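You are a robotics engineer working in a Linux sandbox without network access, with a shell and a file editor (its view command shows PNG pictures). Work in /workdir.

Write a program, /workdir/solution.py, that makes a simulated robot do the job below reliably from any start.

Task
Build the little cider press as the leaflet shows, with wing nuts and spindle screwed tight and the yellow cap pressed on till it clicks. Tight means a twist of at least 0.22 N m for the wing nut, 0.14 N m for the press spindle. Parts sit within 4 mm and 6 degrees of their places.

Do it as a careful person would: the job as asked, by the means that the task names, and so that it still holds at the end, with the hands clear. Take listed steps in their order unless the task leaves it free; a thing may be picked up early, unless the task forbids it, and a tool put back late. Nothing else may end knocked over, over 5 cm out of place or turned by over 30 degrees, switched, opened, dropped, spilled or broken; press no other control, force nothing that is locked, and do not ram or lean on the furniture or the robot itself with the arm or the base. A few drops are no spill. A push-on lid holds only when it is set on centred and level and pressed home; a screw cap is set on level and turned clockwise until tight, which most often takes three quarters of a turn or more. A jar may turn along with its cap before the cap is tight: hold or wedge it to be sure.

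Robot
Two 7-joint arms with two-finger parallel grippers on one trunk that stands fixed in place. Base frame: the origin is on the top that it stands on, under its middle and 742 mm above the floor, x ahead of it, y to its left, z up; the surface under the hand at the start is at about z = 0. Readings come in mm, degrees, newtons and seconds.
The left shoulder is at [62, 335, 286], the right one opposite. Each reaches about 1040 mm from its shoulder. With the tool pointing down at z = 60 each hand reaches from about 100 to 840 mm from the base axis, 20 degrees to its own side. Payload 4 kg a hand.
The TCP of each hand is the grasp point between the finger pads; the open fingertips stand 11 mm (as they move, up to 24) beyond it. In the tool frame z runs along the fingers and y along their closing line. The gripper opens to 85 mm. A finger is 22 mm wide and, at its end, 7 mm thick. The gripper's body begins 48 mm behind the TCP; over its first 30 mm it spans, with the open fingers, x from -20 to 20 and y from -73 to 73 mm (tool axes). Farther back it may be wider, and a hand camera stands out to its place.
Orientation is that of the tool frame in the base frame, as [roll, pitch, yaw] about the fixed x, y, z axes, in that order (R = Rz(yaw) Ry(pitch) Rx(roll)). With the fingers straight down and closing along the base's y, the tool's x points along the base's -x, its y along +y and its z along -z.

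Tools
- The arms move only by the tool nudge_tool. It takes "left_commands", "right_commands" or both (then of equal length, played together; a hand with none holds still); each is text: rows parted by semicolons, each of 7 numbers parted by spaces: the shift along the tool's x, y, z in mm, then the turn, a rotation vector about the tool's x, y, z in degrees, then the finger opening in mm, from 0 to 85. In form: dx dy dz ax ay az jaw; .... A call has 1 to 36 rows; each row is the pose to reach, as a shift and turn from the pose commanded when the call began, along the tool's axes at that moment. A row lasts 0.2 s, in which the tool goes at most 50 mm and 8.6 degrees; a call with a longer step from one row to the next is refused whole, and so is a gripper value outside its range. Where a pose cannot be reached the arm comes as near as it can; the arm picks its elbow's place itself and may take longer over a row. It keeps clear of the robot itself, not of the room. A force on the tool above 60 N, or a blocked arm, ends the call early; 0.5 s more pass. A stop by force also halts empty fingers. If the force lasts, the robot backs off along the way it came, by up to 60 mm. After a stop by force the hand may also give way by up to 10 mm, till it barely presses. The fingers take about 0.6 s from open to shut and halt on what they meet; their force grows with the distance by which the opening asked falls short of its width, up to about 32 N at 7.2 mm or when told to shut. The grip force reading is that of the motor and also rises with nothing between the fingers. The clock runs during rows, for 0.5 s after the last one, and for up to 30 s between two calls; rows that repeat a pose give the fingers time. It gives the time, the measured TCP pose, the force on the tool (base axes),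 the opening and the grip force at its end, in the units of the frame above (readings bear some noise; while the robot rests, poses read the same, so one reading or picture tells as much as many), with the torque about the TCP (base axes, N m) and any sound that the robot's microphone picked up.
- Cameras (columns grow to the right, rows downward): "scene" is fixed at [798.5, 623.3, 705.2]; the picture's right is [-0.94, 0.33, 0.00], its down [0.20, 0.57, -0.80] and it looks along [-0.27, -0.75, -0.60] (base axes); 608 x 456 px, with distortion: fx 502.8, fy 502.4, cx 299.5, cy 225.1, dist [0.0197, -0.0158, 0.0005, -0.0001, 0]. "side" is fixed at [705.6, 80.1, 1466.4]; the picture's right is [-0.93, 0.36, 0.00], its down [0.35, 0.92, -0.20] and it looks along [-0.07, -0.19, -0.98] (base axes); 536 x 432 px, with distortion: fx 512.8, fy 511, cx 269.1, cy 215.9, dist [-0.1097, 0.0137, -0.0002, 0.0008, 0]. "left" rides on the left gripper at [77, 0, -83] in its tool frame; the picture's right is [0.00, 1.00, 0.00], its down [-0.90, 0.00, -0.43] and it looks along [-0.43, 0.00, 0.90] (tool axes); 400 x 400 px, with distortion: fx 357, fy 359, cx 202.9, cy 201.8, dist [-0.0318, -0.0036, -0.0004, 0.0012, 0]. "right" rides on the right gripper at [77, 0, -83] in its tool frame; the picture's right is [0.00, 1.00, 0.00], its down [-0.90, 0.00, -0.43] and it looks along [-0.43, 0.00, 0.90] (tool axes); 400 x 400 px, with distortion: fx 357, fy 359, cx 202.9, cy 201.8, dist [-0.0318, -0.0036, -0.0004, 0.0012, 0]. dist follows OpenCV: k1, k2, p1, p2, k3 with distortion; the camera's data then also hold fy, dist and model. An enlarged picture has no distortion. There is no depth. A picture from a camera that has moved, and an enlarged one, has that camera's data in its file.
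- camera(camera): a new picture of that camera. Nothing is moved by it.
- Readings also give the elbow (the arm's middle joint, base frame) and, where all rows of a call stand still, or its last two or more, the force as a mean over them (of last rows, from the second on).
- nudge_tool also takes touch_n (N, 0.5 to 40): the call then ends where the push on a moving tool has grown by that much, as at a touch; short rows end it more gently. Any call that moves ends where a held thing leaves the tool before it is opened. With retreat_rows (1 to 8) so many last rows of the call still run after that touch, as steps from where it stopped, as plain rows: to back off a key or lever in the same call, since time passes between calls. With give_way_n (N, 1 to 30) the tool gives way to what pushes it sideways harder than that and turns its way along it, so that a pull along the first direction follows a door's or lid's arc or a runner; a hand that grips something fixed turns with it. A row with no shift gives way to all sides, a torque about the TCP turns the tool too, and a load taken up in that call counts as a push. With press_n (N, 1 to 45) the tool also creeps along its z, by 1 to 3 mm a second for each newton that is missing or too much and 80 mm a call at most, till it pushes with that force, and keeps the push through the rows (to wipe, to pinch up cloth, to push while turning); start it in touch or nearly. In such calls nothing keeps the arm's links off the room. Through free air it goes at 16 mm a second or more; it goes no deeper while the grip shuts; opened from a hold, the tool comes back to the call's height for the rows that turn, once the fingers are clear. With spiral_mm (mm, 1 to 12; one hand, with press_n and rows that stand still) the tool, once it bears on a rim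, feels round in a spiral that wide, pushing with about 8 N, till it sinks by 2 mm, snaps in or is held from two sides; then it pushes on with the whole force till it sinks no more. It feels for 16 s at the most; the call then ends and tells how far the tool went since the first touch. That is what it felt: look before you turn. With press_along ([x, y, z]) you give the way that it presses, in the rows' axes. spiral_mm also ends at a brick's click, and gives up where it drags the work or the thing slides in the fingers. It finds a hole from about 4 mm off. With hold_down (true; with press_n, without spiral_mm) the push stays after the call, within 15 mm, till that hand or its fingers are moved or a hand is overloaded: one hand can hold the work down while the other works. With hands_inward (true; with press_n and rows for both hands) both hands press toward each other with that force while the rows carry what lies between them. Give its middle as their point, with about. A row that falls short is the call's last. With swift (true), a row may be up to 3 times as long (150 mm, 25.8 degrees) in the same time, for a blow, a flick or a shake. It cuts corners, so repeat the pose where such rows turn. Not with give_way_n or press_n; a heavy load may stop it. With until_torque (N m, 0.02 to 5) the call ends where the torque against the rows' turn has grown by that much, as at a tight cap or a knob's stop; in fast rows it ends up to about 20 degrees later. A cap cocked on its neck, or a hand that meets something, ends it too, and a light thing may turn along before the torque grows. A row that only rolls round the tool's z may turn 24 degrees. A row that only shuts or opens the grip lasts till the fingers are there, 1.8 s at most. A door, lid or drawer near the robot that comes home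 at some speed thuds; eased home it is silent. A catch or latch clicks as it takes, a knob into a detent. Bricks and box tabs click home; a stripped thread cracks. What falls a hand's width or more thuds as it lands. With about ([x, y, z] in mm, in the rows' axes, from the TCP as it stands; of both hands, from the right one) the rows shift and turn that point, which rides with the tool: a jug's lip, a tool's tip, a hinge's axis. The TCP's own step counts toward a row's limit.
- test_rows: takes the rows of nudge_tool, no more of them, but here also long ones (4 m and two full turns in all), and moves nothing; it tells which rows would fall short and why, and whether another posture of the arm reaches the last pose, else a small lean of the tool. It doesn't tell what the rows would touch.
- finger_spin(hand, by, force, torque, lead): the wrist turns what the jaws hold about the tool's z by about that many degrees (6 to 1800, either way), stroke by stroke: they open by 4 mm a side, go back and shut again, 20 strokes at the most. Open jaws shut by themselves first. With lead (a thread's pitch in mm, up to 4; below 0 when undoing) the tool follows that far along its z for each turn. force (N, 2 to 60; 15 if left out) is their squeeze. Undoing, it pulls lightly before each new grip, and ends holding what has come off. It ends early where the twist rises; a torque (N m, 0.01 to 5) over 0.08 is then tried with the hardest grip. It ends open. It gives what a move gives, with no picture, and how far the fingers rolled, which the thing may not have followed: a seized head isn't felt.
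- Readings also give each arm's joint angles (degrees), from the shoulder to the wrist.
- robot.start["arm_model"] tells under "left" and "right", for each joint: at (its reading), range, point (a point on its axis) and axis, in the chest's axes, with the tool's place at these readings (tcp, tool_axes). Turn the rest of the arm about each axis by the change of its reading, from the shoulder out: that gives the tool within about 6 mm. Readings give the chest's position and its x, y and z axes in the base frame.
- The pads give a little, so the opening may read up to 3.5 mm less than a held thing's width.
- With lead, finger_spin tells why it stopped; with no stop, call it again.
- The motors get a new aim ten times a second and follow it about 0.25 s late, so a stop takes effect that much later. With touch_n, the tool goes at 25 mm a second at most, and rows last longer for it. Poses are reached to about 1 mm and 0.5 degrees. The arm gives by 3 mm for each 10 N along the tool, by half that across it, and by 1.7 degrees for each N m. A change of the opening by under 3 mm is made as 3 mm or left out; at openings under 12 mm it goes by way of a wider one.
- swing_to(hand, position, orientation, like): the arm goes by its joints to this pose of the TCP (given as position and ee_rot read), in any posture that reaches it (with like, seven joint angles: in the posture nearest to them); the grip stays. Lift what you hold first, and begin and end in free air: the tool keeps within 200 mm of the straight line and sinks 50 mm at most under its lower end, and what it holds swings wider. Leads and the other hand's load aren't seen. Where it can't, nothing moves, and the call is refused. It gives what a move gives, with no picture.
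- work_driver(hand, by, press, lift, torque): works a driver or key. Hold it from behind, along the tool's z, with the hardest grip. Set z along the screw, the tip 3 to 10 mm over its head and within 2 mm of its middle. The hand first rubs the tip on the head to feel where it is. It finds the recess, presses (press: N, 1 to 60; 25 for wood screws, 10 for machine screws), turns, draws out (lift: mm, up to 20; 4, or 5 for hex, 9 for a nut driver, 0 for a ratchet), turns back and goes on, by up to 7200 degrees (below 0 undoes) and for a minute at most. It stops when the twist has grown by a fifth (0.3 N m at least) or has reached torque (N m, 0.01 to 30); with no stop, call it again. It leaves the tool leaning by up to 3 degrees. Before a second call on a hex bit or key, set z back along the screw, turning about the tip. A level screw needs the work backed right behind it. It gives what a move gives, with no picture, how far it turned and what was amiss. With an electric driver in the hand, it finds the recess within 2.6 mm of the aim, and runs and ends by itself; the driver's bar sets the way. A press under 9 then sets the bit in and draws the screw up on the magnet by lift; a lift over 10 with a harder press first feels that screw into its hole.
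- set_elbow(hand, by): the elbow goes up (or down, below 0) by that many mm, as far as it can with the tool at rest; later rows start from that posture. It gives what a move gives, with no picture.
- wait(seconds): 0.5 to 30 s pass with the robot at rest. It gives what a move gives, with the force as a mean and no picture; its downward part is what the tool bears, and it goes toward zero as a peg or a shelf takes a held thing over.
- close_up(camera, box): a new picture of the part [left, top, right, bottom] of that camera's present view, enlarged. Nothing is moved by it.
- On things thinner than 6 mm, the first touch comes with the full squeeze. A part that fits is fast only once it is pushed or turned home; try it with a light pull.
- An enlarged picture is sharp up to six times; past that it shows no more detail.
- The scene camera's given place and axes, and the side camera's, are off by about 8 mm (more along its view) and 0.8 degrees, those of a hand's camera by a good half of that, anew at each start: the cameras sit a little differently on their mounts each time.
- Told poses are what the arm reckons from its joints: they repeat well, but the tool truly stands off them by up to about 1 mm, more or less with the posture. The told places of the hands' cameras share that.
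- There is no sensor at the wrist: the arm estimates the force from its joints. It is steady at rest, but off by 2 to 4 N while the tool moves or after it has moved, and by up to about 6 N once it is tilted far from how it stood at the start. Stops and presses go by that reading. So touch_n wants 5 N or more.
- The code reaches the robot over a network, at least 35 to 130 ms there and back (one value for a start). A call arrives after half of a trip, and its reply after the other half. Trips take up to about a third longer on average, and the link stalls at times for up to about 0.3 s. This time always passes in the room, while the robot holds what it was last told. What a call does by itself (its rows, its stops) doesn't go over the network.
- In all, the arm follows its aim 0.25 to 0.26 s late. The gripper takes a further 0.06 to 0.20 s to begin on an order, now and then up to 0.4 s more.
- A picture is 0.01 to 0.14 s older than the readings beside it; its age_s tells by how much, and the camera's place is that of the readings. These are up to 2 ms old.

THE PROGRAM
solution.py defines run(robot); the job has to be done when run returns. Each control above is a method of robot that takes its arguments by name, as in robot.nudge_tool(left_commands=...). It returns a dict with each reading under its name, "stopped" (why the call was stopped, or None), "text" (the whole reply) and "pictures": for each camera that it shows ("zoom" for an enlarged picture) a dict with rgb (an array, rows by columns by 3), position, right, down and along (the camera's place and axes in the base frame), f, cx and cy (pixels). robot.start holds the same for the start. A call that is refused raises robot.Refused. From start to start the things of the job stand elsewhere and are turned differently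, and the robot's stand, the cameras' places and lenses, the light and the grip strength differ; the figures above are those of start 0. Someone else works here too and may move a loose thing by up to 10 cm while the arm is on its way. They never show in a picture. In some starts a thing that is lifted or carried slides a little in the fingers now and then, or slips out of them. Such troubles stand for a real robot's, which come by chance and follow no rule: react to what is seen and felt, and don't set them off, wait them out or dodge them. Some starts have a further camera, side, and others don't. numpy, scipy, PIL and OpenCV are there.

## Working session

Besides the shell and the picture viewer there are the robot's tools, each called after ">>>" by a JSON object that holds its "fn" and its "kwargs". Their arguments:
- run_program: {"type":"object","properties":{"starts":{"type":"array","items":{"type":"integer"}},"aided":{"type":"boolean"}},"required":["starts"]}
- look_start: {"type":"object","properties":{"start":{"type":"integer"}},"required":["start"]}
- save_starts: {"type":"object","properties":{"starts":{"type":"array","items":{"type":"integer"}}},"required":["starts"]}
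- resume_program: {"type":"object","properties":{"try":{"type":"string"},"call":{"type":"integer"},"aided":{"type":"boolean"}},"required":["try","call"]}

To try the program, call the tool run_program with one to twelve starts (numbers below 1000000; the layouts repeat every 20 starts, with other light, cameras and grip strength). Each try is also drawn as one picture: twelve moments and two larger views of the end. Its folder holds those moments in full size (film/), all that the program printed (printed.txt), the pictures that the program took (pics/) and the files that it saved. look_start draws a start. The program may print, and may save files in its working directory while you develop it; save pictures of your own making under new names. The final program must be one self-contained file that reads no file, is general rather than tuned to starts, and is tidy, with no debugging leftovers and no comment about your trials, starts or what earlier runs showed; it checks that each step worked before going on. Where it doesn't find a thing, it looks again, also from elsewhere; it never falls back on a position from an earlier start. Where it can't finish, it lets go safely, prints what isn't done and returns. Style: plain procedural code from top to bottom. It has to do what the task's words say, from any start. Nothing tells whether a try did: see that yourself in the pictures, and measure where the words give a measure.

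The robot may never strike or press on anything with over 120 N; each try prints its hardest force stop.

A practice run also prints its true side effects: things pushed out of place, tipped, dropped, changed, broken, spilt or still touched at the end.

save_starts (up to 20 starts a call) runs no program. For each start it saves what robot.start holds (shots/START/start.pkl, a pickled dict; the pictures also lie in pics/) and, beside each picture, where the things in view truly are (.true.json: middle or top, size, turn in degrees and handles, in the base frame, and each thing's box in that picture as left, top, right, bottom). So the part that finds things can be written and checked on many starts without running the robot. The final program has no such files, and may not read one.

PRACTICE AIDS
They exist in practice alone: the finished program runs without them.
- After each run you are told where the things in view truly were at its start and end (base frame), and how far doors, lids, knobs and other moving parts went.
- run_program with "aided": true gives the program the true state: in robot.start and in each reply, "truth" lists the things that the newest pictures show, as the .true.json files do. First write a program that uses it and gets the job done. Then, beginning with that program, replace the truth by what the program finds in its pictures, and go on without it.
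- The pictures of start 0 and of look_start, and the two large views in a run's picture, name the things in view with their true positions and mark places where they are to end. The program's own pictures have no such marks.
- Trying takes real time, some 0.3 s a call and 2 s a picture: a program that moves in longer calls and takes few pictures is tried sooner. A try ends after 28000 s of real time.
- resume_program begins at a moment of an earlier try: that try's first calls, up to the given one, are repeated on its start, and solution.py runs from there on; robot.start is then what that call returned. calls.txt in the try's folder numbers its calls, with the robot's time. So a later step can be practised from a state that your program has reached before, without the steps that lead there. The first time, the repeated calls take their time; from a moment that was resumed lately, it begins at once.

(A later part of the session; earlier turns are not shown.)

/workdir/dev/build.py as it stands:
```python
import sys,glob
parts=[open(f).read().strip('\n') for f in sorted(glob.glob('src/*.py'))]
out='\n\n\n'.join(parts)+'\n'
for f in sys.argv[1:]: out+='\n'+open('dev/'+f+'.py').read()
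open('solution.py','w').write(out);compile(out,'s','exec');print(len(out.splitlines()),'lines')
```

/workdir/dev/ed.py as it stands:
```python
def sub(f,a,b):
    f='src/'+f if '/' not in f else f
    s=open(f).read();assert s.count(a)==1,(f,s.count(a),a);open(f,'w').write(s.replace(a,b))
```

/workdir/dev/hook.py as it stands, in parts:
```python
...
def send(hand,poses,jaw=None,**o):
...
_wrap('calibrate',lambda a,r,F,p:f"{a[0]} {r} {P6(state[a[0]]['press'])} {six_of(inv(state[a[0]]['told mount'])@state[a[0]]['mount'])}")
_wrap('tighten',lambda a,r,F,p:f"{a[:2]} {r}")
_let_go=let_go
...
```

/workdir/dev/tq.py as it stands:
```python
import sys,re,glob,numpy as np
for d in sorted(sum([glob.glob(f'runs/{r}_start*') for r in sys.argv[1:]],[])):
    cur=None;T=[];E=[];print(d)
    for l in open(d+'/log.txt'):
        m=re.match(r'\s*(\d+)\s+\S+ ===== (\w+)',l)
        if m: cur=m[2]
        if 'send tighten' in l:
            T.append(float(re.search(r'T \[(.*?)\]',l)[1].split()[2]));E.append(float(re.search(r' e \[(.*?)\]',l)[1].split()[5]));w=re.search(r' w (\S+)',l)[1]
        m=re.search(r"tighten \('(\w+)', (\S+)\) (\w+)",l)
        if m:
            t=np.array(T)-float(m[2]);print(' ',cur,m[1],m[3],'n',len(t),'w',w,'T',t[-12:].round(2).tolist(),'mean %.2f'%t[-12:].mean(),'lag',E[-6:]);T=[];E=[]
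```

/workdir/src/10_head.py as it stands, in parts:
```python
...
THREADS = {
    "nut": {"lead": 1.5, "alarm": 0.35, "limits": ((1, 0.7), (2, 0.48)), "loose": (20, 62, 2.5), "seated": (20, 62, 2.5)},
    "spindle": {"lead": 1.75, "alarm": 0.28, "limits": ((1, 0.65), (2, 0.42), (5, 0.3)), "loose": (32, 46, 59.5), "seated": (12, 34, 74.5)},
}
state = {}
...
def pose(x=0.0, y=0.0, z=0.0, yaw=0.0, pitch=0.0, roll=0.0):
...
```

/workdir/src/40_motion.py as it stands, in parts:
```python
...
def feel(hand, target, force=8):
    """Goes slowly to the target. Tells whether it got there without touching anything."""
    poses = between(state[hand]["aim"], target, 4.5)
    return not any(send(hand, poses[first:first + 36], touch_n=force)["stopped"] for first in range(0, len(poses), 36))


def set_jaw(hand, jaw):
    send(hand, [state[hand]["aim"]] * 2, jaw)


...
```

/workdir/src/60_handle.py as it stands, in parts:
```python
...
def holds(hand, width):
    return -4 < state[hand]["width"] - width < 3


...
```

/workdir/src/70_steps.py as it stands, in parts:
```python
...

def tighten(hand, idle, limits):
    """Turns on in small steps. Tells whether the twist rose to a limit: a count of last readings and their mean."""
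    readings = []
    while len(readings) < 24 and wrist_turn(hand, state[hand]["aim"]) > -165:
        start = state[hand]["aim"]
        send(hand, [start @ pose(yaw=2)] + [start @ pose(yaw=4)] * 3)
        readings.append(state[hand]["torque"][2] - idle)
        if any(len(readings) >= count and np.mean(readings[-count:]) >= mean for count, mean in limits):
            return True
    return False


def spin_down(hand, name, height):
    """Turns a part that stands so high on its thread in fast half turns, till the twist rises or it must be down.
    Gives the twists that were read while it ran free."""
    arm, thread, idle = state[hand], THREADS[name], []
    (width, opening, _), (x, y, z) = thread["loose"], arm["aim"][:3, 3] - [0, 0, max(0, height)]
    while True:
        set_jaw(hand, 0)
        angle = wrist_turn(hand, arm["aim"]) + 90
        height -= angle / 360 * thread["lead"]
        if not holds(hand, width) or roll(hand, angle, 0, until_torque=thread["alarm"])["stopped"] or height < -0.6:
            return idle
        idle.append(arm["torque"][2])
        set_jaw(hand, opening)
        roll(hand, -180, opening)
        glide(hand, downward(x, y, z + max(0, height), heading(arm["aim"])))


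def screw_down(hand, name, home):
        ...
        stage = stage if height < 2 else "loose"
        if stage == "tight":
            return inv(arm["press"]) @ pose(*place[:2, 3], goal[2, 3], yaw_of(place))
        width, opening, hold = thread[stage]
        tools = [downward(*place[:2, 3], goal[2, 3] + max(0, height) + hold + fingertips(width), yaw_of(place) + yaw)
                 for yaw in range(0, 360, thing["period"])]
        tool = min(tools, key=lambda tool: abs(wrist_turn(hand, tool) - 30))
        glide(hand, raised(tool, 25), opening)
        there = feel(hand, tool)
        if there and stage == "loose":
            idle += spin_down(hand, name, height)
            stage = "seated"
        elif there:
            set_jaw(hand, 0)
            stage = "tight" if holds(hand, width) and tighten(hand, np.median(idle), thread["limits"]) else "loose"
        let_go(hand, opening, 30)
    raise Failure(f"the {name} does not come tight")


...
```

```bash
cd /workdir; grep -v "tighten<" runs/025_start8/log.txt | cut -c1-210 | head -70; python3 dev/tq.py 025 | cut -c1-220
```

```text
   1 1058.7 ===== spindle real 1503
   1 1058.7 plan spindle 4 goals left w32/58 grip [ -0.    0.   82.9  60.    0.  180. ] tool [ 679.5  106.5   94.9  -68.2    0.  -180. ] joints [25.7, 24.1, 73.1, 86.7, -23.1, 86.1, 25.3] 
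   5 1070.0 inspect left spindle [ 679.   106.5   12.  -132.9    0.    -0. ] d [ 0.2 -0.4 -0.  -0.   0.  -4.7] v[0] q0.62 0.62 0.17 0.63 0.63 0.46 0.43 0.41 0.49 
   9 1074.8 inspect left spindle [ 679.2  106.6   12.  -137.6    0.    -0. ] d [-0.2  0.  -0.   0.   0.  -4.8] v[1] q0.71 0.71 0.23 0.71 0.71 0.63 0.51 0.46 0.50 
  14 1084.0 measure_hold left spindle w 31.4 d [ 0.1 -0.  -0.3 -0.3  0.4  0. ] free [ 1.3 -0.1 -2.1 -0.3  0.2 -1. ] v[2] q0.68 0.71 0.71 0.52 0.71 0.65 
  16 1088.8   send feel<insert left 16 [ 431.9   70.7  227.5   17.1    0.2 -179.8] e [ -0.5  -1.1 -12.5   0.1  -0.1  -0. ] F [-2.4  3.   0.3] T [-0.18 -0.24  0.03] w 31.8 stopped in row 15 (left hand): touch  
  16 1088.8 let_go spindle in press frame [  0.3  -0.8 144.5  92.1   0.7  -0.2]
  21 1094.0 locate left spindle [-0.3 -0.2 10.8 -0.4  0.2 85.8] v[3] q0.78 0.78 0.69 0.70 0.77 0.78 0.19 
  25 1101.3   send roll<spin_down left 4 [ 431.4   70.2  228.  -125.5    0.2 -180. ] e [ 0.1  0.   0.2 -0.  -0.2 -0.1] F [-1.8 -0.9  1.4] T [ 0.04  0.   -0.06] w 31.8   
  30 1110.5   send roll<spin_down left 8 [ 431.5   70.7  227.2 -126.1    0.1 -179.7] e [-0.4  0.3  0.7  0.2 -0.   0.4] F [-4.5  1.4 -0.1] T [-0.2  -0.25 -0.21] w 31.8   
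  35 1119.5   send roll<spin_down left 8 [ 431.6   70.7  225.7 -126.     0.2 -179.7] e [-0.4  0.3  1.2  0.3 -0.2  0.4] F [-4.4  1.8 -0.2] T [-0.36 -0.09  0.02] w 31.8   
  40 1129.0   send roll<spin_down left 8 [ 431.8   70.9  224.8 -126.2    0.2 -179.7] e [-0.7  0.1  1.2  0.3 -0.2  0.6] F [-3.5  1.8  0.9] T [-0.11  0.08  0.02] w 31.8   
  45 1137.9   send roll<spin_down left 8 [ 432.    70.9  224.2 -126.     0.  -179.8] e [-0.9 -0.   1.   0.2  0.   0.4] F [-2.3 -0.7 -0.4] T [-0.14 -0.11  0.1 ] w 31.8   
  50 1146.6   send roll<spin_down left 8 [ 431.6   70.1  223.2 -125.8    0.  -179.8] e [ 0.3 -0.2  1.1  0.2 -0.   0.2] F [-2.6  0.   1.3] T [-0.29  0.09 -0.06] w 31.8   
  55 1155.8   send roll<spin_down left 8 [ 431.8   70.8  222.4 -125.8    0.1 -179.7] e [-0.6 -0.   1.1  0.2 -0.1  0.1] F [-3.2 -1.3  1. ] T [-0.18 -0.19 -0.21] w 31.8   
  60 1164.6   send roll<spin_down left 8 [ 431.9   70.9  221.4 -125.6    0.1 -179.8] e [-0.7  0.1  1.2  0.2 -0.1 -0.1] F [-3.5  0.5 -1.1] T [ 0.13 -0.2   0.02] w 31.8   
  65 1173.9   send roll<spin_down left 8 [ 431.8   71.1  220.5 -125.8    0.2 -179.9] e [-1.   0.2  1.5  0.1 -0.2  0.2] F [-1.   2.2  0.2] T [ 0.08 -0.34 -0.03] w 31.8   
  70 1184.4   send roll<spin_down left 8 [ 431.7   71.   219.7 -125.7    0.1 -179.9] e [-0.7  0.2  1.1  0.2 -0.2  0.1] F [-1.5 -1.7  0.1] T [-0.1  -0.27 -0.13] w 31.8   
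  75 1193.6   send roll<spin_down left 8 [ 431.6   70.5  218.6 -125.9    0.1 -179.6] e [-0.2  0.1  1.3  0.5 -0.1  0.3] F [-3.9 -0.1  1.2] T [-0.39 -0.21 -0.04] w 31.8   
  80 1202.8   send roll<spin_down left 8 [ 431.7   70.9  217.7 -125.7    0.  -179.7] e [-0.6  0.1  1.3  0.2  0.   0.1] F [-2.3  0.3 -0.3] T [-0.26 -0.11  0.08] w 31.4   
  85 1211.0   send roll<spin_down left 8 [ 431.6   70.6  218.   -60.7    0.1 -179.9] e [ -0.4  -0.    0.2  -0.   -0.1 -65. ] F [-2.  -0.5 -0.8] T [ 0.06 -0.08 -0.23] w 31.4 stopped in row 6 (left hand): the tor
  90 1217.8 locate left spindle [-0.2 -0.3 -0.5 -0.4  0.3 85.9] v[4] q0.77 0.75 0.76 0.74 0.77 0.75 0.76 
 117 1256.4 tighten ('left', -0.03) False 
 123 1266.2 locate left spindle [-0.2 -0.3 -0.1 -0.5 -0.1 -3.4] v[5] q0.77 0.77 0.76 0.75 0.77 0.68 0.78 
 127 1272.9   send roll<spin_down left 4 [431.9  70.4 217.2 -51.8  -0.2 179.7] e [ -0.4  -0.2   0.2  -0.1   0.4 -73.8] F [1.8 0.  1.4] T [ 0.05  0.02 -0.37] w 31.1 stopped in row 2 (left hand): the torque grew 
 132 1279.3 locate left spindle [-0.3 -0.2 -0.4 -0.4 -0.1 -0. ] v[6] q0.75 0.74 0.74 0.71 0.75 0.67 0.75 
 159 1317.7 tighten ('left', -0.03) False 
 165 1327.7 locate left spindle [-0.2 -0.2 -0.6 -0.5  0.2 84.6] v[7] q0.74 0.75 0.75 0.64 0.72 0.66 0.74 
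 169 1335.6   send roll<spin_down left 4 [ 432.    71.   218.1 -125.3    0.1 -180. ] e [-0.9  0.2 -0.7 -0.  -0.1 -0.3] F [-0.7  2.3  1.7] T [-0.14  0.13 -0.1 ] w 31.1   
 175 1344.8 locate left spindle [-0.2 -0.3 -0.4 -0.4  0.3 86. ] v[8] q0.75 0.76 0.75 0.73 0.76 0.75 0.75 
 202 1383.3 tighten ('left', -0.03) False 
 208 1393.3 locate left spindle [-0.2 -0.3 -0.3 -0.4  0.3 86. ] v[9] q0.76 0.75 0.76 0.73 0.76 0.75 0.76 
 212 1401.1   send roll<spin_down left 4 [ 431.4   70.6  218.4 -125.3   -0.1 -179.8] e [-0.2  0.4 -1.   0.2  0.1 -0.3] F [-2.1 -0.6  2. ] T [ 0.03  0.08 -0.02] w 31.1   
 218 1410.3 locate left spindle [-0.2 -0.3 -0.4 -0.3  0.4 85.8] v[10] q0.75 0.77 0.76 0.74 0.76 0.77 0.76 
 245 1449.0 tighten ('left', -0.03) False 
 251 1459.1 locate left spindle [-0.3 -0.3 -0.1 -0.4  0.4 84.7] v[11] q0.76 0.76 0.75 0.77 0.77 0.73 0.77 
 255 1466.1   send roll<spin_down left 4 [ 431.5   70.8  217.6  -66.4   -0.1 -179.8] e [ -0.5   0.3  -0.2   0.2  -0.  -59.2] F [-0.3 -0.5  0. ] T [ 0.05  0.05 -0.3 ] w 31.8 stopped in row 2 (left hand): the tor
 260 1473.0 locate left spindle [-0.2 -0.2 -0.6 -0.3 -0.1  1.1] v[12] q0.75 0.75 0.76 0.76 0.73 0.75 0.75 
 287 1511.7 tighten ('left', -0.03) False 
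 293 1521.7 locate left spindle [-0.3 -0.3 -0.2 -0.4  0.4 85.8] v[13] q0.76 0.77 0.76 0.78 0.77 0.74 0.77 
 297 1528.3   send roll<spin_down left 4 [ 431.5   70.4  217.3  -49.7    0.2 -179.8] e [ -0.1   0.1   0.1   0.   -0.3 -75.9] F [-0.7  0.1  0.5] T [ 0.07  0.01 -0.21] w 31.4 stopped in row 1 (left hand): the tor
 302 1534.9 locate left spindle [-0.1 -0.2 -0.4 -0.3  0.   1.5] v[14] q0.75 0.74 0.75 0.75 0.75 0.74 0.75 
 329 1573.4 tighten ('left', -0.03) False 
 331 1575.6 ## Stopped: the spindle does not come tight.
 333 1582.3 ## Not done: staves, hoop, plate, block, beam, wing nuts, spindle, handle, cap.
 333 1582.3 end real 2746
runs/025_start8
  spindle left False n 24 w 13.3 T [0.02, 0.08, -0.07, -0.13, -0.09, -0.22, -0.08, -0.12, -0.25, -0.27, 0.4, 0.34] mean -0.03 lag [0.3, 0.1, 0.1, 0.2, -0.9, -0.8]
  spindle left False n 24 w 11.8 T [-0.01, 0.05, -0.03, -0.12, -0.13, -0.07, -0.19, -0.24, -0.25, -0.28, -0.45, 0.16] mean -0.13 lag [0.3, 0.2, 0.4, 0.3, 0.3, -0.9]
  spindle left False n 24 w 13.3 T [0.0, -0.09, -0.1, -0.04, -0.21, -0.22, -0.23, -0.11, -0.32, -0.36, 0.21, 0.25] mean -0.10 lag [0.3, 0.0, 0.1, 0.2, -0.7, -0.6]
  spindle left False n 24 w 13.3 T [-0.05, -0.04, -0.14, -0.21, -0.15, -0.09, -0.27, -0.26, -0.3, -0.34, 0.2, 0.13] mean -0.13 lag [0.1, 0.3, 0.2, 0.3, -0.5, -0.7]
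  spindle left False n 24 w 11.8 T [0.05, -0.02, -0.16, -0.18, -0.04, -0.09, -0.18, -0.23, -0.27, -0.24, -0.3, -0.03] mean -0.14 lag [0.0, 0.0, 0.2, 0.0, 0.0, -0.7]
  spindle left False n 24 w 11.8 T [-0.16, -0.07, -0.04, -0.04, -0.24, -0.15, -0.29, -0.28, -0.4, -0.32, -0.47, 0.03] mean -0.20 lag [-0.1, 0.0, 0.1, -0.1, 0.1, -0.4]
```

```bash
cd /workdir; grep "tighten<" runs/025_start8/log.txt | head -48 | cut -c1-170
```

```text
  94 1225.0   send tighten<screw_down left 4 [ 431.5   70.8  233.3  -50.2   -0.1 -180. ] e [-0.5 -0.4  0.1  0.   0.1 -0.9] F [ 0.  -0.4  1.2] T [ 0.07 -0.04  0.33] w 12.9
  95 1226.4   send tighten<screw_down left 4 [ 431.7   70.5  233.2  -54.6    0.  -179.9] e [-0.2 -0.3  0.2  0.1 -0.  -0.5] F [-1.  -1.4  0.9] T [ 0.12 -0.05  0.3 ] w 13.7
  96 1227.7   send tighten<screw_down left 4 [ 431.6   70.6  233.2  -58.4    0.  -179.9] e [-0.3 -0.3  0.2  0.1 -0.  -0.7] F [-1.5 -0.4 -0.5] T [ 0.05 -0.19  0.16] w 14.1
  97 1229.1   send tighten<screw_down left 4 [ 431.6   70.6  233.2  -62.5    0.  -179.9] e [-0.3 -0.2  0.2  0.1 -0.  -0.6] F [ 0.3 -1.2 -0.3] T [0.08 0.14 0.33] w 14.8   
  98 1230.5   send tighten<screw_down left 4 [ 431.6   70.7  233.2  -66.3    0.  -179.9] e [-0.5 -0.3  0.2  0.1 -0.  -0.8] F [-1.  -0.4  0.8] T [ 0.16 -0.07  0.17] w 15.2
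  99 1231.8   send tighten<screw_down left 4 [ 431.6   70.7  233.2  -70.5    0.  -179.9] e [-0.5 -0.2  0.2  0.1 -0.  -0.6] F [-1.   0.5  1. ] T [ 0.05 -0.07  0.17] w 15.5
 100 1233.2   send tighten<screw_down left 4 [ 431.6   70.6  233.1  -74.7    0.1 -179.9] e [-0.4 -0.2  0.3  0.1 -0.1 -0.4] F [-1.7  1.3  1.2] T [ 0.02 -0.22  0.1 ] w 15.9
 101 1234.5   send tighten<screw_down left 4 [ 431.7   70.3  233.1  -78.6    0.1 -179.8] e [-0.1 -0.2  0.3  0.2 -0.1 -0.5] F [-0.7  0.3  0.4] T [-0.09 -0.09  0.17] w 16.3
 102 1235.9   send tighten<screw_down left 4 [ 431.6   70.2  233.1  -82.8    0.1 -179.8] e [-0.  -0.1  0.3  0.2 -0.1 -0.3] F [-1.5  1.4  0.9] T [-0.35 -0.11  0.2 ] w 16.6
 103 1237.3   send tighten<screw_down left 4 [431.8  70.4 233.1 -86.6   0.  179.8] e [-0.2 -0.3  0.3 -0.2  0.  -0.5] F [-0.   0.1  0.4] T [-0.09  0.16  0.1 ] w 16.6   
 104 1238.6   send tighten<screw_down left 4 [431.7  70.  233.1 -90.6   0.  179.9] e [ 0.2 -0.2  0.3 -0.1  0.  -0.5] F [-0.6 -0.1 -0.3] T [ 0.16 -0.08  0.09] w 16.6   
 105 1240.0   send tighten<screw_down left 4 [431.7  70.1 233.1 -95.    0.1 179.9] e [ 0.1 -0.2  0.3 -0.1 -0.1 -0.1] F [-1.8  0.7  0.7] T [-0.16 -0.18  0.09] w 16.6   
 106 1241.4   send tighten<screw_down left 4 [ 431.6   70.2  233.1  -98.8    0.1 -180. ] e [-0.  -0.1  0.3 -0.  -0.1 -0.3] F [-0.5 -0.   0.7] T [ 0.04 -0.09 -0.01] w 16.6
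 107 1242.7   send tighten<screw_down left 4 [ 431.5   70.   233.1 -102.8    0.1 -180. ] e [ 0.2 -0.   0.3 -0.  -0.1 -0.3] F [-0.1  0.3  0.4] T [-0.12 -0.05  0.05] w 16.6
 108 1244.1   send tighten<screw_down left 4 [ 431.4   69.9  233.  -106.8    0.1 -179.9] e [ 0.3  0.   0.4  0.1 -0.1 -0.3] F [-1.  -0.1 -0.1] T [ 0.02 -0.1  -0.1 ] w 16.3
 109 1245.5   send tighten<screw_down left 4 [ 431.4   70.1  233.  -110.9    0.1 -179.9] e [ 0.1  0.1  0.4  0.1 -0.1 -0.2] F [-0.5  0.7  0.1] T [-0.17 -0.11 -0.16] w 15.9
 110 1246.8   send tighten<screw_down left 4 [ 431.3   69.9  233.  -114.8    0.2 -179.9] e [ 0.4  0.1  0.4  0.1 -0.2 -0.3] F [-0.3 -1.2  0.6] T [ 0.19  0.16 -0.12] w 15.5
 111 1248.2   send tighten<screw_down left 4 [ 431.3   69.9  233.  -119.2   -0.1  179.9] e [ 0.4  0.1  0.4 -0.1  0.1  0.1] F [-1.6  0.6  0.5] T [-0.18 -0.02 -0.25] w 15.2
 112 1249.6   send tighten<screw_down left 4 [ 431.1   69.7  233.1 -123.4    0.  -180. ] e [ 0.6  0.1  0.3  0.  -0.   0.3] F [-1.6 -1.2  1.2] T [ 0.23 -0.09 -0.11] w 14.4
 113 1250.9   send tighten<screw_down left 4 [ 431.2   69.9  233.1 -127.2   -0.1  179.9] e [ 0.4  0.1  0.3 -0.1  0.1  0.1] F [-0.6  0.8  0.3] T [ 0.07  0.06 -0.15] w 13.7
 114 1252.3   send tighten<screw_down left 4 [ 431.2   70.   233.1 -131.2   -0.1  179.9] e [ 0.4  0.1  0.3 -0.1  0.1  0.1] F [-2.1 -1.6  0.6] T [ 0.25 -0.29 -0.28] w 13.3
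 115 1253.7   send tighten<screw_down left 4 [ 431.    69.8  233.1 -135.3   -0.1  179.9] e [ 0.6  0.1  0.3 -0.1  0.1  0.2] F [-2.8  0.5  0.7] T [-0.19  0.07 -0.3 ] w 12.6
 116 1255.0   send tighten<screw_down left 4 [ 431.2   70.1  233.1 -138.2   -0.3  179.8] e [ 0.3  0.2  0.3 -0.2  0.3 -0.9] F [-3.9  0.2  0.8] T [-0.2   0.02  0.37] w 12.6
 117 1256.4   send tighten<screw_down left 4 [ 431.3   70.3  233.1 -142.3    0.1 -180. ] e [ 0.1  0.2  0.3 -0.  -0.1 -0.8] F [-0.6 -0.1  0. ] T [0.02 0.01 0.31] w 13.3   
 136 1286.3   send tighten<screw_down left 4 [ 431.8   70.5  233.4  -46.5    0.3 -179.9] e [ 0.  -0.3 -0.   0.1 -0.3 -0.5] F [-1.2 -0.4  0.8] T [-0.06 -0.18  0.27] w 12.6
 137 1287.6   send tighten<screw_down left 4 [ 431.8   70.5  233.4  -50.3    0.3 -179.9] e [-0.  -0.3 -0.   0.1 -0.3 -0.7] F [ 0.3 -0.7  1. ] T [-0.05  0.17  0.42] w 12.9
 138 1289.0   send tighten<screw_down left 4 [ 431.7   70.5  233.4  -54.6    0.3 -179.9] e [-0.1 -0.2 -0.   0.1 -0.3 -0.4] F [-1.3  0.1  0.6] T [-0.16 -0.14  0.22] w 13.7
 139 1290.4   send tighten<screw_down left 4 [ 431.7   70.5  233.4  -58.3    0.3 -179.9] e [-0.1 -0.2 -0.   0.1 -0.3 -0.7] F [-1.2 -1.2  1.3] T [ 0.03 -0.2   0.14] w 14.1
 140 1291.7   send tighten<screw_down left 4 [ 431.7   70.6  233.3  -62.5    0.3 -179.9] e [-0.2 -0.3  0.1  0.1 -0.3 -0.5] F [-0.4 -1.   1. ] T [0.05 0.02 0.19] w 14.8   
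 141 1293.1   send tighten<screw_down left 4 [ 431.7   70.5  233.3  -66.4    0.2 -179.8] e [-0.1 -0.2  0.1  0.2 -0.2 -0.6] F [-0.5 -0.1 -0.1] T [-0.06 -0.07  0.11] w 15.2
 142 1294.5   send tighten<screw_down left 4 [ 431.6   70.6  233.3  -70.3    0.2 -179.8] e [-0.3 -0.1  0.1  0.2 -0.2 -0.7] F [-1.1 -0.1  0.9] T [-0.1  -0.11  0.11] w 15.5
 143 1295.8   send tighten<screw_down left 4 [ 431.6   70.6  233.3  -74.8    0.2 -179.8] e [-0.3 -0.1  0.1  0.2 -0.2 -0.2] F [-0.7  0.2  0.1] T [-0.09  0.    0.16] w 15.9
 144 1297.2   send tighten<screw_down left 4 [431.7  70.7 233.3 -78.8   0.2 179.9] e [-0.4 -0.2  0.1 -0.1 -0.2 -0.2] F [-0.2 -2.1 -0.2] T [0.19 0.15 0.09] w 16.3   
 145 1298.6   send tighten<screw_down left 4 [431.8  70.7 233.  -82.7   0.2 180. ] e [-0.4 -0.3  0.4 -0.  -0.2 -0.3] F [-0.5  0.   0.5] T [-0.05  0.08  0.06] w 16.6   
 146 1299.9   send tighten<screw_down left 4 [431.8  70.7 233.  -86.6   0.2 180. ] e [-0.4 -0.2  0.4 -0.  -0.2 -0.4] F [-0.   0.3  0.6] T [-0.06 -0.03  0.1 ] w 16.6   
 147 1301.3   send tighten<screw_down left 4 [ 431.8   70.5  233.   -90.8    0.2 -179.9] e [-0.2 -0.2  0.4  0.1 -0.2 -0.2] F [-1.2 -0.9  0.9] T [ 0.09 -0.19 -0.11] w 16.6
 148 1302.7   send tighten<screw_down left 4 [ 431.8   70.8  233.   -94.8    0.3 -179.9] e [-0.5 -0.2  0.4  0.1 -0.3 -0.2] F [ 0.1 -0.8  0.5] T [ 0.01  0.12 -0.04] w 16.6
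 149 1304.0   send tighten<screw_down left 4 [431.9  70.7 233.  -99.    0.2 179.9] e [-0.5 -0.3  0.4 -0.1 -0.2 -0. ] F [0.2 0.6 0.2] T [-0.05  0.22  0.02] w 16.6   
 150 1305.4   send tighten<screw_down left 4 [ 431.8   70.5  233.  -102.8    0.2 -180. ] e [-0.3 -0.2  0.4 -0.  -0.2 -0.2] F [-0.1  0.3  0.3] T [-0.15  0.04 -0.06] w 16.6
 151 1306.8   send tighten<screw_down left 4 [ 431.8   70.5  233.1 -106.9    0.2 -180. ] e [-0.3 -0.2  0.3 -0.  -0.2 -0.1] F [-0.3  0.5  0.2] T [-0.14  0.09 -0.15] w 16.3
 152 1308.1   send tighten<screw_down left 4 [ 431.7   70.3  233.1 -111.3    0.2 -179.9] e [-0.1 -0.1  0.3  0.1 -0.2  0.3] F [-0.   0.  -0.9] T [-0.17  0.05 -0.16] w 15.9
 153 1309.5   send tighten<screw_down left 4 [ 431.8   70.6  233.1 -115.2    0.2 -179.9] e [-0.4 -0.1  0.3  0.1 -0.2  0.2] F [-1.2  0.9  0.6] T [-0.06 -0.04 -0.1 ] w 15.5
 154 1310.8   send tighten<screw_down left 4 [ 431.8   70.3  233.1 -119.3    0.   179.9] e [-0.1 -0.2  0.3 -0.1 -0.   0.3] F [-0.7 -0.3  0.7] T [-0.05 -0.04 -0.22] w 15.2
 155 1312.2   send tighten<screw_down left 4 [ 431.6   70.2  232.9 -123.2    0.   179.9] e [ 0.1 -0.1  0.5 -0.1 -0.   0.2] F [-1.2  0.5  1.3] T [-0.16 -0.05 -0.27] w 14.4
 156 1313.6   send tighten<screw_down left 4 [ 431.5   70.1  232.9 -127.4    0.   179.9] e [ 0.2 -0.1  0.5 -0.1 -0.   0.4] F [-1.8  0.7  1.3] T [-0.22  0.05 -0.28] w 13.7
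 157 1315.0   send tighten<screw_down left 4 [ 431.6   70.3  232.9 -131.3    0.   179.9] e [-0.  -0.   0.5 -0.1 -0.   0.3] F [-1.  -0.3 -1. ] T [ 0.09 -0.12 -0.31] w 13.3
 158 1316.3   send tighten<screw_down left 4 [ 431.3   70.1  232.9 -135.3    0.   180. ] e [ 0.3  0.1  0.5 -0.  -0.   0.3] F [ 0.1  0.1 -0.1] T [ 0.05  0.28 -0.48] w 12.6
 159 1317.7   send tighten<screw_down left 4 [ 431.5   70.3  232.9 -138.1   -0.1  179.9] e [ 0.   0.1  0.5 -0.1  0.1 -0.9] F [-1.4 -1.1  1. ] T [ 0.04 -0.02  0.13] w 11.8
```

```bash
cd /workdir; cat > /tmp/e2.py <<'E'
from ed import sub
s=open('src/70_steps.py').read()
a=s.index('def tighten');b=s.index('def spin_down')
s=s[:a]+'''def tighten(hand, name, idle):
    """Grips a seated part and turns it on in small steps. Tells whether the twist rose to one of the thread's limits,
    or so far that the part prises the fingers open, which takes about 0.3 N m on the spindle's square."""
    arm, thread, readings = state[hand], THREADS[name], []
    set_jaw(hand, 0)
    width, narrowest = thread["seated"][0], arm["width"]
    for _ in range(24) if holds(hand, width) else ():
        send(hand, [arm["aim"] @ pose(yaw=2)] + [arm["aim"] @ pose(yaw=4)] * 3)
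        readings.append(arm["torque"][2] - idle)
        narrowest = min(narrowest, arm["width"])
        if arm["width"] > max(width, narrowest) + 1.5 or any(
                len(readings) >= count and np.mean(readings[-count:]) >= mean for count, mean in thread["limits"]):
            return True
    return False


'''+s[b:]
open('src/70_steps.py','w').write(s)
sub('70_steps.py','''        there = feel(hand, tool)
        if there and stage == "loose":
            idle += spin_down(hand, name, height)
            stage = "seated"
        elif there:
            set_jaw(hand, 0)
            stage = "tight" if holds(hand, width) and tighten(hand, np.median(idle), thread["limits"]) else "loose"
''','''        there = feel(hand, tool)
        if there and stage == "loose":
            idle += spin_down(hand, name, height)
            stage = "seated"
        elif there:
            stage = "tight" if tighten(hand, name, np.median(idle)) else "loose"
''')
sub('dev/hook.py','''f"{a[:2]} {r}")''','''f"{(a[0],round(float(a[2]),3))} {r}")''')
E
PYTHONPATH=dev python3 /tmp/e2.py; python3 dev/build.py hook x13
```

```text
1737 lines
```

>>> {"fn": "resume_program", "kwargs": {"try": "024_start8", "call": 618}}

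```text
start 8: the program ran to its end; ended at 1329 s after 166 calls; force stops 0; side effects: none; picture: runs/026_start8/film.png
truly, at the start (base frame, mm): oak stave middle [281.0, -323.0, 65.0], turned 45.0 degrees; oak stave middle [313.0, -291.0, 65.0], turned 45.0 degrees; oak stave middle [346.0, -258.0, 65.0], turned 45.0 degrees; oak stave middle [378.0, -225.0, 65.0], turned 45.0 degrees; oak stave middle [411.0, -193.0, 65.0], turned 45.0 degrees; oak stave middle [233.0, -275.0, 65.0], turned 45.0 degrees; oak stave middle [265.0, -242.0, 65.0], turned 45.0 degrees; oak stave middle [298.0, -210.0, 65.0], turned 45.0 degrees; oak stave middle [330.0, -177.0, 65.0], turned 45.0 degrees; oak stave middle [363.0, -145.0, 65.0], turned 45.0 degrees; steel hoop middle [209.0, -117.0, 24.0], turned 45.0 degrees; pressing plate middle [562.0, 265.0, 41.0], turned 45.0 degrees; pressing block middle [647.0, 371.0, 40.0], turned 45.0 degrees; cross beam middle [544.0, -42.0, 22.0], turned 45.0 degrees; press handle middle [658.0, 212.0, 19.0], turned 45.0 degrees; wing nut middle [732.0, 159.0, 24.0], turned 45.0 degrees
truly, at the end (base frame, mm): oak stave middle [422.0, 12.0, 91.0], turned 81.0 degrees; oak stave middle [389.0, 29.0, 91.0], turned 45.0 degrees; oak stave middle [485.0, 44.0, 91.0], turned -27.0 degrees; oak stave middle [491.0, 81.0, 91.0], turned 9.0 degrees; oak stave middle [441.0, 130.0, 91.0], turned 81.0 degrees; oak stave middle [459.0, 18.0, 91.0], turned 117.0 degrees; oak stave middle [372.0, 62.0, 91.0], turned 9.0 degrees; oak stave middle [378.0, 99.0, 91.0], turned -27.0 degrees; oak stave middle [404.0, 124.0, 91.0], turned 117.0 degrees; oak stave middle [474.0, 113.0, 91.0], turned -135.0 degrees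; steel hoop middle [431.0, 71.0, 135.0], turned -103.0 degrees; pressing plate middle [432.0, 71.0, 87.0], turned 39.0 degrees; pressing block middle [432.0, 71.0, 100.0], turned 45.0 degrees; cross beam middle [431.0, 71.0, 180.0], turned 45.0 degrees; press handle middle [432.0, 70.0, 213.0], turned 47.0 degrees; wing nut middle [508.0, 147.0, 201.0], turned -102.0 degrees
 166 Not done: staves, hoop, plate, block, beam, wing nuts, spindle, handle, cap.
```

```bash
cd /workdir; grep -v "roll<" runs/026_start8/log.txt | cut -c1-200
```

```text
   1 1058.7 ===== spindle real 1
   1 1058.7 plan spindle 4 goals left w32/58 grip [ -0.    0.   82.9  60.    0.  180. ] tool [ 679.5  106.5   94.9  -68.2    0.  -180. ] joints [25.7, 24.1, 73.1, 86.7, -23.1, 86.1, 25.3] 
   5 1069.8 inspect left spindle [ 679.   106.6   12.  -133.5    0.    -0. ] d [ 0.2 -0.5 -0.  -0.   0.  -5.4] v[0] q0.66 0.53 0.15 0.67 0.67 0.50 0.48 0.45 0.54 
   9 1074.7 inspect left spindle [ 679.   106.4   12.  -137.7    0.    -0. ] d [ 0.1  0.1 -0.   0.   0.  -4.1] v[1] q0.71 0.71 0.21 0.72 0.72 0.61 0.49 0.44 0.49 
  14 1083.8 measure_hold left spindle w 31.4 d [ 0.1 -0.  -0.3 -0.1  0.1  0. ] free [ 1.4 -0.1 -2.1 -0.2 -0.1 -1.3] v[2] q0.71 0.72 0.71 0.70 0.66 0.64 
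  16 1088.5   send feel<insert left 16 [431.7  69.9 228.1 -73.1   0.  180. ] e [ -0.4   0.3 -13.3   0.1   0.1   0.1] F [-0.8  0.8  1.3] T [-0.18  0.08  0.01] w 31.1 stopped in row 15 (left hand): touc
  16 1088.5 let_go spindle in press frame [  0.3   0.2 144.8   1.9   0.2  -0.1]
  21 1096.1 locate left spindle [ 0.2 -0.3 10.7  0.1 -0.4  0.9] v[3] q0.77 0.75 0.76 0.77 0.72 0.77 0.20 
  40 1125.0 locate left spindle [ 0.3 -0.3  9.1 -0.2 -0.5 72. ] v[4] q0.76 0.74 0.76 0.74 0.76 0.76 0.14 
  99 1233.8 locate left spindle [ 0.3 -0.2 -0.2 -0.  -0.4 11.7] v[5] q0.71 0.69 0.68 0.68 0.70 0.71 0.69 
 103 1240.6   send tighten<screw_down left 4 [ 431.4   70.7  233.   -34.7   -0.1 -179.9] e [-0.4 -0.3  0.4  0.1  0.1 -0.6] F [-0.3  1.1 -0.2] T [-0.18 -0.07  0.16] w 11.8   
 104 1242.0   send tighten<screw_down left 4 [ 431.5   70.7  233.   -38.5   -0.1 -179.9] e [-0.3 -0.3  0.4  0.1  0.1 -0.8] F [-0.4 -0.1  0.1] T [ 0.04 -0.02  0.01] w 11.8   
 105 1243.4   send tighten<screw_down left 4 [ 431.5   70.7  233.   -42.3   -0.1 -179.9] e [-0.4 -0.3  0.4  0.1  0.1 -1. ] F [-1.4  0.1  0.6] T [-0.26 -0.01  0.16] w 12.6   
 106 1244.7   send tighten<screw_down left 4 [ 431.4   70.8  233.   -46.6   -0.1 -179.9] e [-0.5 -0.3  0.4  0.1  0.1 -0.7] F [-0.7 -0.5  0.6] T [ 0.03 -0.11  0.15] w 13.3   
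 107 1246.1   send tighten<screw_down left 4 [ 431.6   70.6  232.9  -50.5    0.  -179.8] e [-0.3 -0.3  0.5  0.2 -0.  -0.8] F [-0.3  1.4  0.3] T [-0.22  0.07  0.3 ] w 14.1   
 107 1246.1 tighten ('left', -0.02) True 
 112 1252.9 locate left spindle [ 0.2 -0.2 -0.6  0.1 -0.3  0.3] v[6] q0.75 0.74 0.75 0.71 0.72 0.75 0.75 
 112 1252.9 ===== handle real 409
 112 1252.9 plan handle 2 goals left w24/50 grip [  0.    0.   26.5 180.    0.  180. ] tool [658.5 212.4  38.5  44.8   0.  180. ] joints [57.0, 22.1, 32.6, 84.9, -12.0, 76.3, -48.0] 
 115 1257.8 inspect left handle [ 658.3  212.9   12.  -135.1   -0.     0. ] d [-0.3 -0.5  0.   0.  -0.   0.2] v[7] q0.84 0.84 0.43 
 119 1261.5 inspect left handle [ 658.2  212.8   12.  -135.    -0.     0. ] d [ 0.2 -0.   0.   0.   0.   0. ] v[8] q0.84 0.84 0.38 
 125 1271.3 measure_hold left handle w 24.1 d [-0.   0.1  0.1 -0.   0.1 -0. ] free [ 1.4 -0.  -1.9 -0.3  0.7 -0. ] v[9] q0.71 0.71 0.72 0.71 0.71 0.71 
 127 1275.0 let_go handle in press frame [ -0.2   0.2 205.9   2.1  -0.3   0.1]
 131 1278.3 locate left handle [ 0.   0.   0.2 -0.2 -0.3 -0.2] v[10] q0.77 0.77 0.77 
 131 1278.3 ===== cap real 443
 131 1278.3 plan cap 12 goals left w22/48 grip [  0.    0.   26.1  90.    0.  180. ] tool [750.5 304.6  38.1 -44.3   0.  180. ] joints [60.3, 23.2, 38.2, 86.0, -14.8, 75.8, -67.8] 
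 134 1284.3 inspect left cap [ 750.1  304.2   12.  -134.3    0.    -0. ] d [ 0.6 -0.   0.  -0.   0.  -0. ] v[11] q0.95 0.95 0.19 
 135 1285.3   send fetch<mount left 1 [ 751.1  305.3   65.3  -44.1   -0.3 -179.7] e [-0.1 -1.5 -3.2  0.3  0.3 -0.2] F [-0.6 -0.2  1.5] T [-0.19 -0.17 -0.14] w 47.7   [6.1, 66.3, 14.4, 39.0, -13.6, 75.
 136 1287.2   send feel<fetch left 7 [748.5 304.3  35.3 -44.6   0.2 179.7] e [-1.2  1.1  2.8 -0.3 -0.2  0.3] F [-0.9 -0.4  0.3] T [ 0.02 -0.1   0.09] w 47.7   [6.0, 68.5, 13.9, 39.6, -13.6, 73.3, 47.8
 138 1288.3 inspect left cap [ 750.1  304.2   12.  -134.3    0.     0. ] d [ 0.  0. -0.  0.  0.  0.] v[12] q1.04 1.04 0.14 
 140 1290.8   send lift<fetch left 2 [ 748.7  303.8   60.5  -44.6    0.5 -179.9] e [-0.7  1.3  2.6  0.1 -0.5  0.3] F [ 0.1 -0.8 -0.2] T [ 0.1   0.07 -0.22] w 21.8   [6.2, 67.0, 14.1, 38.3, -13.0, 76.0
 144 1299.4 measure_hold left cap w 21.8 d [ 0.3 -0.   0.3  0.  -0.2 -0. ] free [ 1.   0.  -0.6  0.  -0.3 -0. ] v[13] q0.81 0.84 0.84 0.83 0.82 0.76 
 146 1302.4   send feel<insert left 5 [431.8  70.9 246.5 -44.9   0.1 179.8] e [ 0.4 -0.5 -1.1 -0.1 -0.  -0. ] F [-1.3  0.9  1.9] T [-0.32 -0.12 -0.12] w 21.8 stopped in row 5 (left hand): touch  
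 146 1302.4 let_go cap in press frame [ -0.    0.7 222.3   0.1  -0.2   0.1]
 151 1307.6 locate left cap [-0.6 -0.   1.2  0.   0.1 -0. ] v[14] q1.04 1.04 1.04 
 152 1309.0   send press_on<mount left 1 [431.8  71.1 287.  -35.7  -0.2 179.9] e [-0.4 -0.2  0.3 -0.1  0.2  0.1] F [-0.7  0.1  1.3] T [ 0.03 -0.02 -0.03] w 0.0   
 153 1309.8   send press_on<mount left 1 [432.3  71.  272.1 -35.7  -0.1 179.8] e [ 0.1 -0.4  0.2 -0.2  0.1  0.1] F [-0.6  0.   0.4] T [-0.07 -0.01 -0.02] w 0.0   
 154 1311.1   send feel<press_on left 5 [431.7  71.2 264.  -35.7  -0.1 179.8] e [ -0.5  -0.2 -11.7  -0.2   0.1   0.1] F [-0.4 -0.4  1.9] T [0.13 0.09 0.05] w 0.0 stopped in row 4 (left hand): touch  
 155 1312.5   send press_on<mount left 4 [431.9  71.1 263.9 -35.7  -0.2 179.8] e [-0.3 -0.2 -1.9 -0.2  0.2  0.1] F [-1.  -0.1  5.2] T [0.13 0.1  0.05] w 0.0   
 156 1313.9   send press_on<mount left 4 [431.9  71.  263.8 -35.7  -0.3 179.8] e [-0.3 -0.1 -3.8 -0.2  0.3  0.1] F [-1.9  0.5  8.7] T [0.18 0.16 0.05] w 0.0   [45.3, 21.7, 15.5, 88.1, -6.2, 70.8, 6.8]
 157 1315.2   send press_on<mount left 4 [431.9  70.9 263.8 -35.7  -0.3 179.8] e [-0.2 -0.  -5.8 -0.2  0.3  0.1] F [-2.8  1.1 12.3] T [0.18 0.14 0.05] w 0.0   [45.3, 21.7, 15.5, 88.1, -6.2, 70.7, 6.8]
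 158 1316.6   send press_on<mount left 4 [ 431.9   70.8  263.7  -35.2   -0.2 -179.9] e [-0.2  0.1 -7.7  0.1  0.2 -0.4] F [-2.7  1.4 15.6] T [0.17 0.24 0.08] w 0.0   [45.6, 21.8, 15.6, 88.0, -6.0, 70.9
 159 1318.0   send press_on<mount left 4 [ 431.9   70.8  263.6  -35.2   -0.2 -179.9] e [-0.2  0.1 -9.6  0.1  0.2 -0.4] F [-3.6  2.1 19.3] T [0.18 0.29 0.11] w 0.0   [45.6, 21.8, 15.6, 88.0, -6.0, 70.8
 160 1319.3   send press_on<mount left 4 [ 432.    70.8  263.5  -35.2   -0.3 -179.9] e [ -0.1   0.  -11.5   0.1   0.3  -0.4] F [-4.4  2.7 22.7] T [0.18 0.31 0.11] w 0.0   [45.5, 21.8, 15.6, 88.1, -6.0
 161 1320.7   send press_on<mount left 4 [431.6  70.9 262.6 -35.3  -0.2 180. ] e [ -0.5   0.2 -12.6   0.    0.2  -0.3] F [-6.2  3.4 25.2] T [ 0.27  0.27 -0.04] w 0.0  {'heard': 'snap'} [45.5, 21.8, 15
 165 1324.7 locate left cap [-0.2  0.   0.7  0.   0.1 -0. ] v[15] q1.11 1.12 1.11 
 166 1329.1 ## Not done: staves, hoop, plate, block, beam, wing nuts, spindle, handle, cap.
 166 1329.1 end real 525
```

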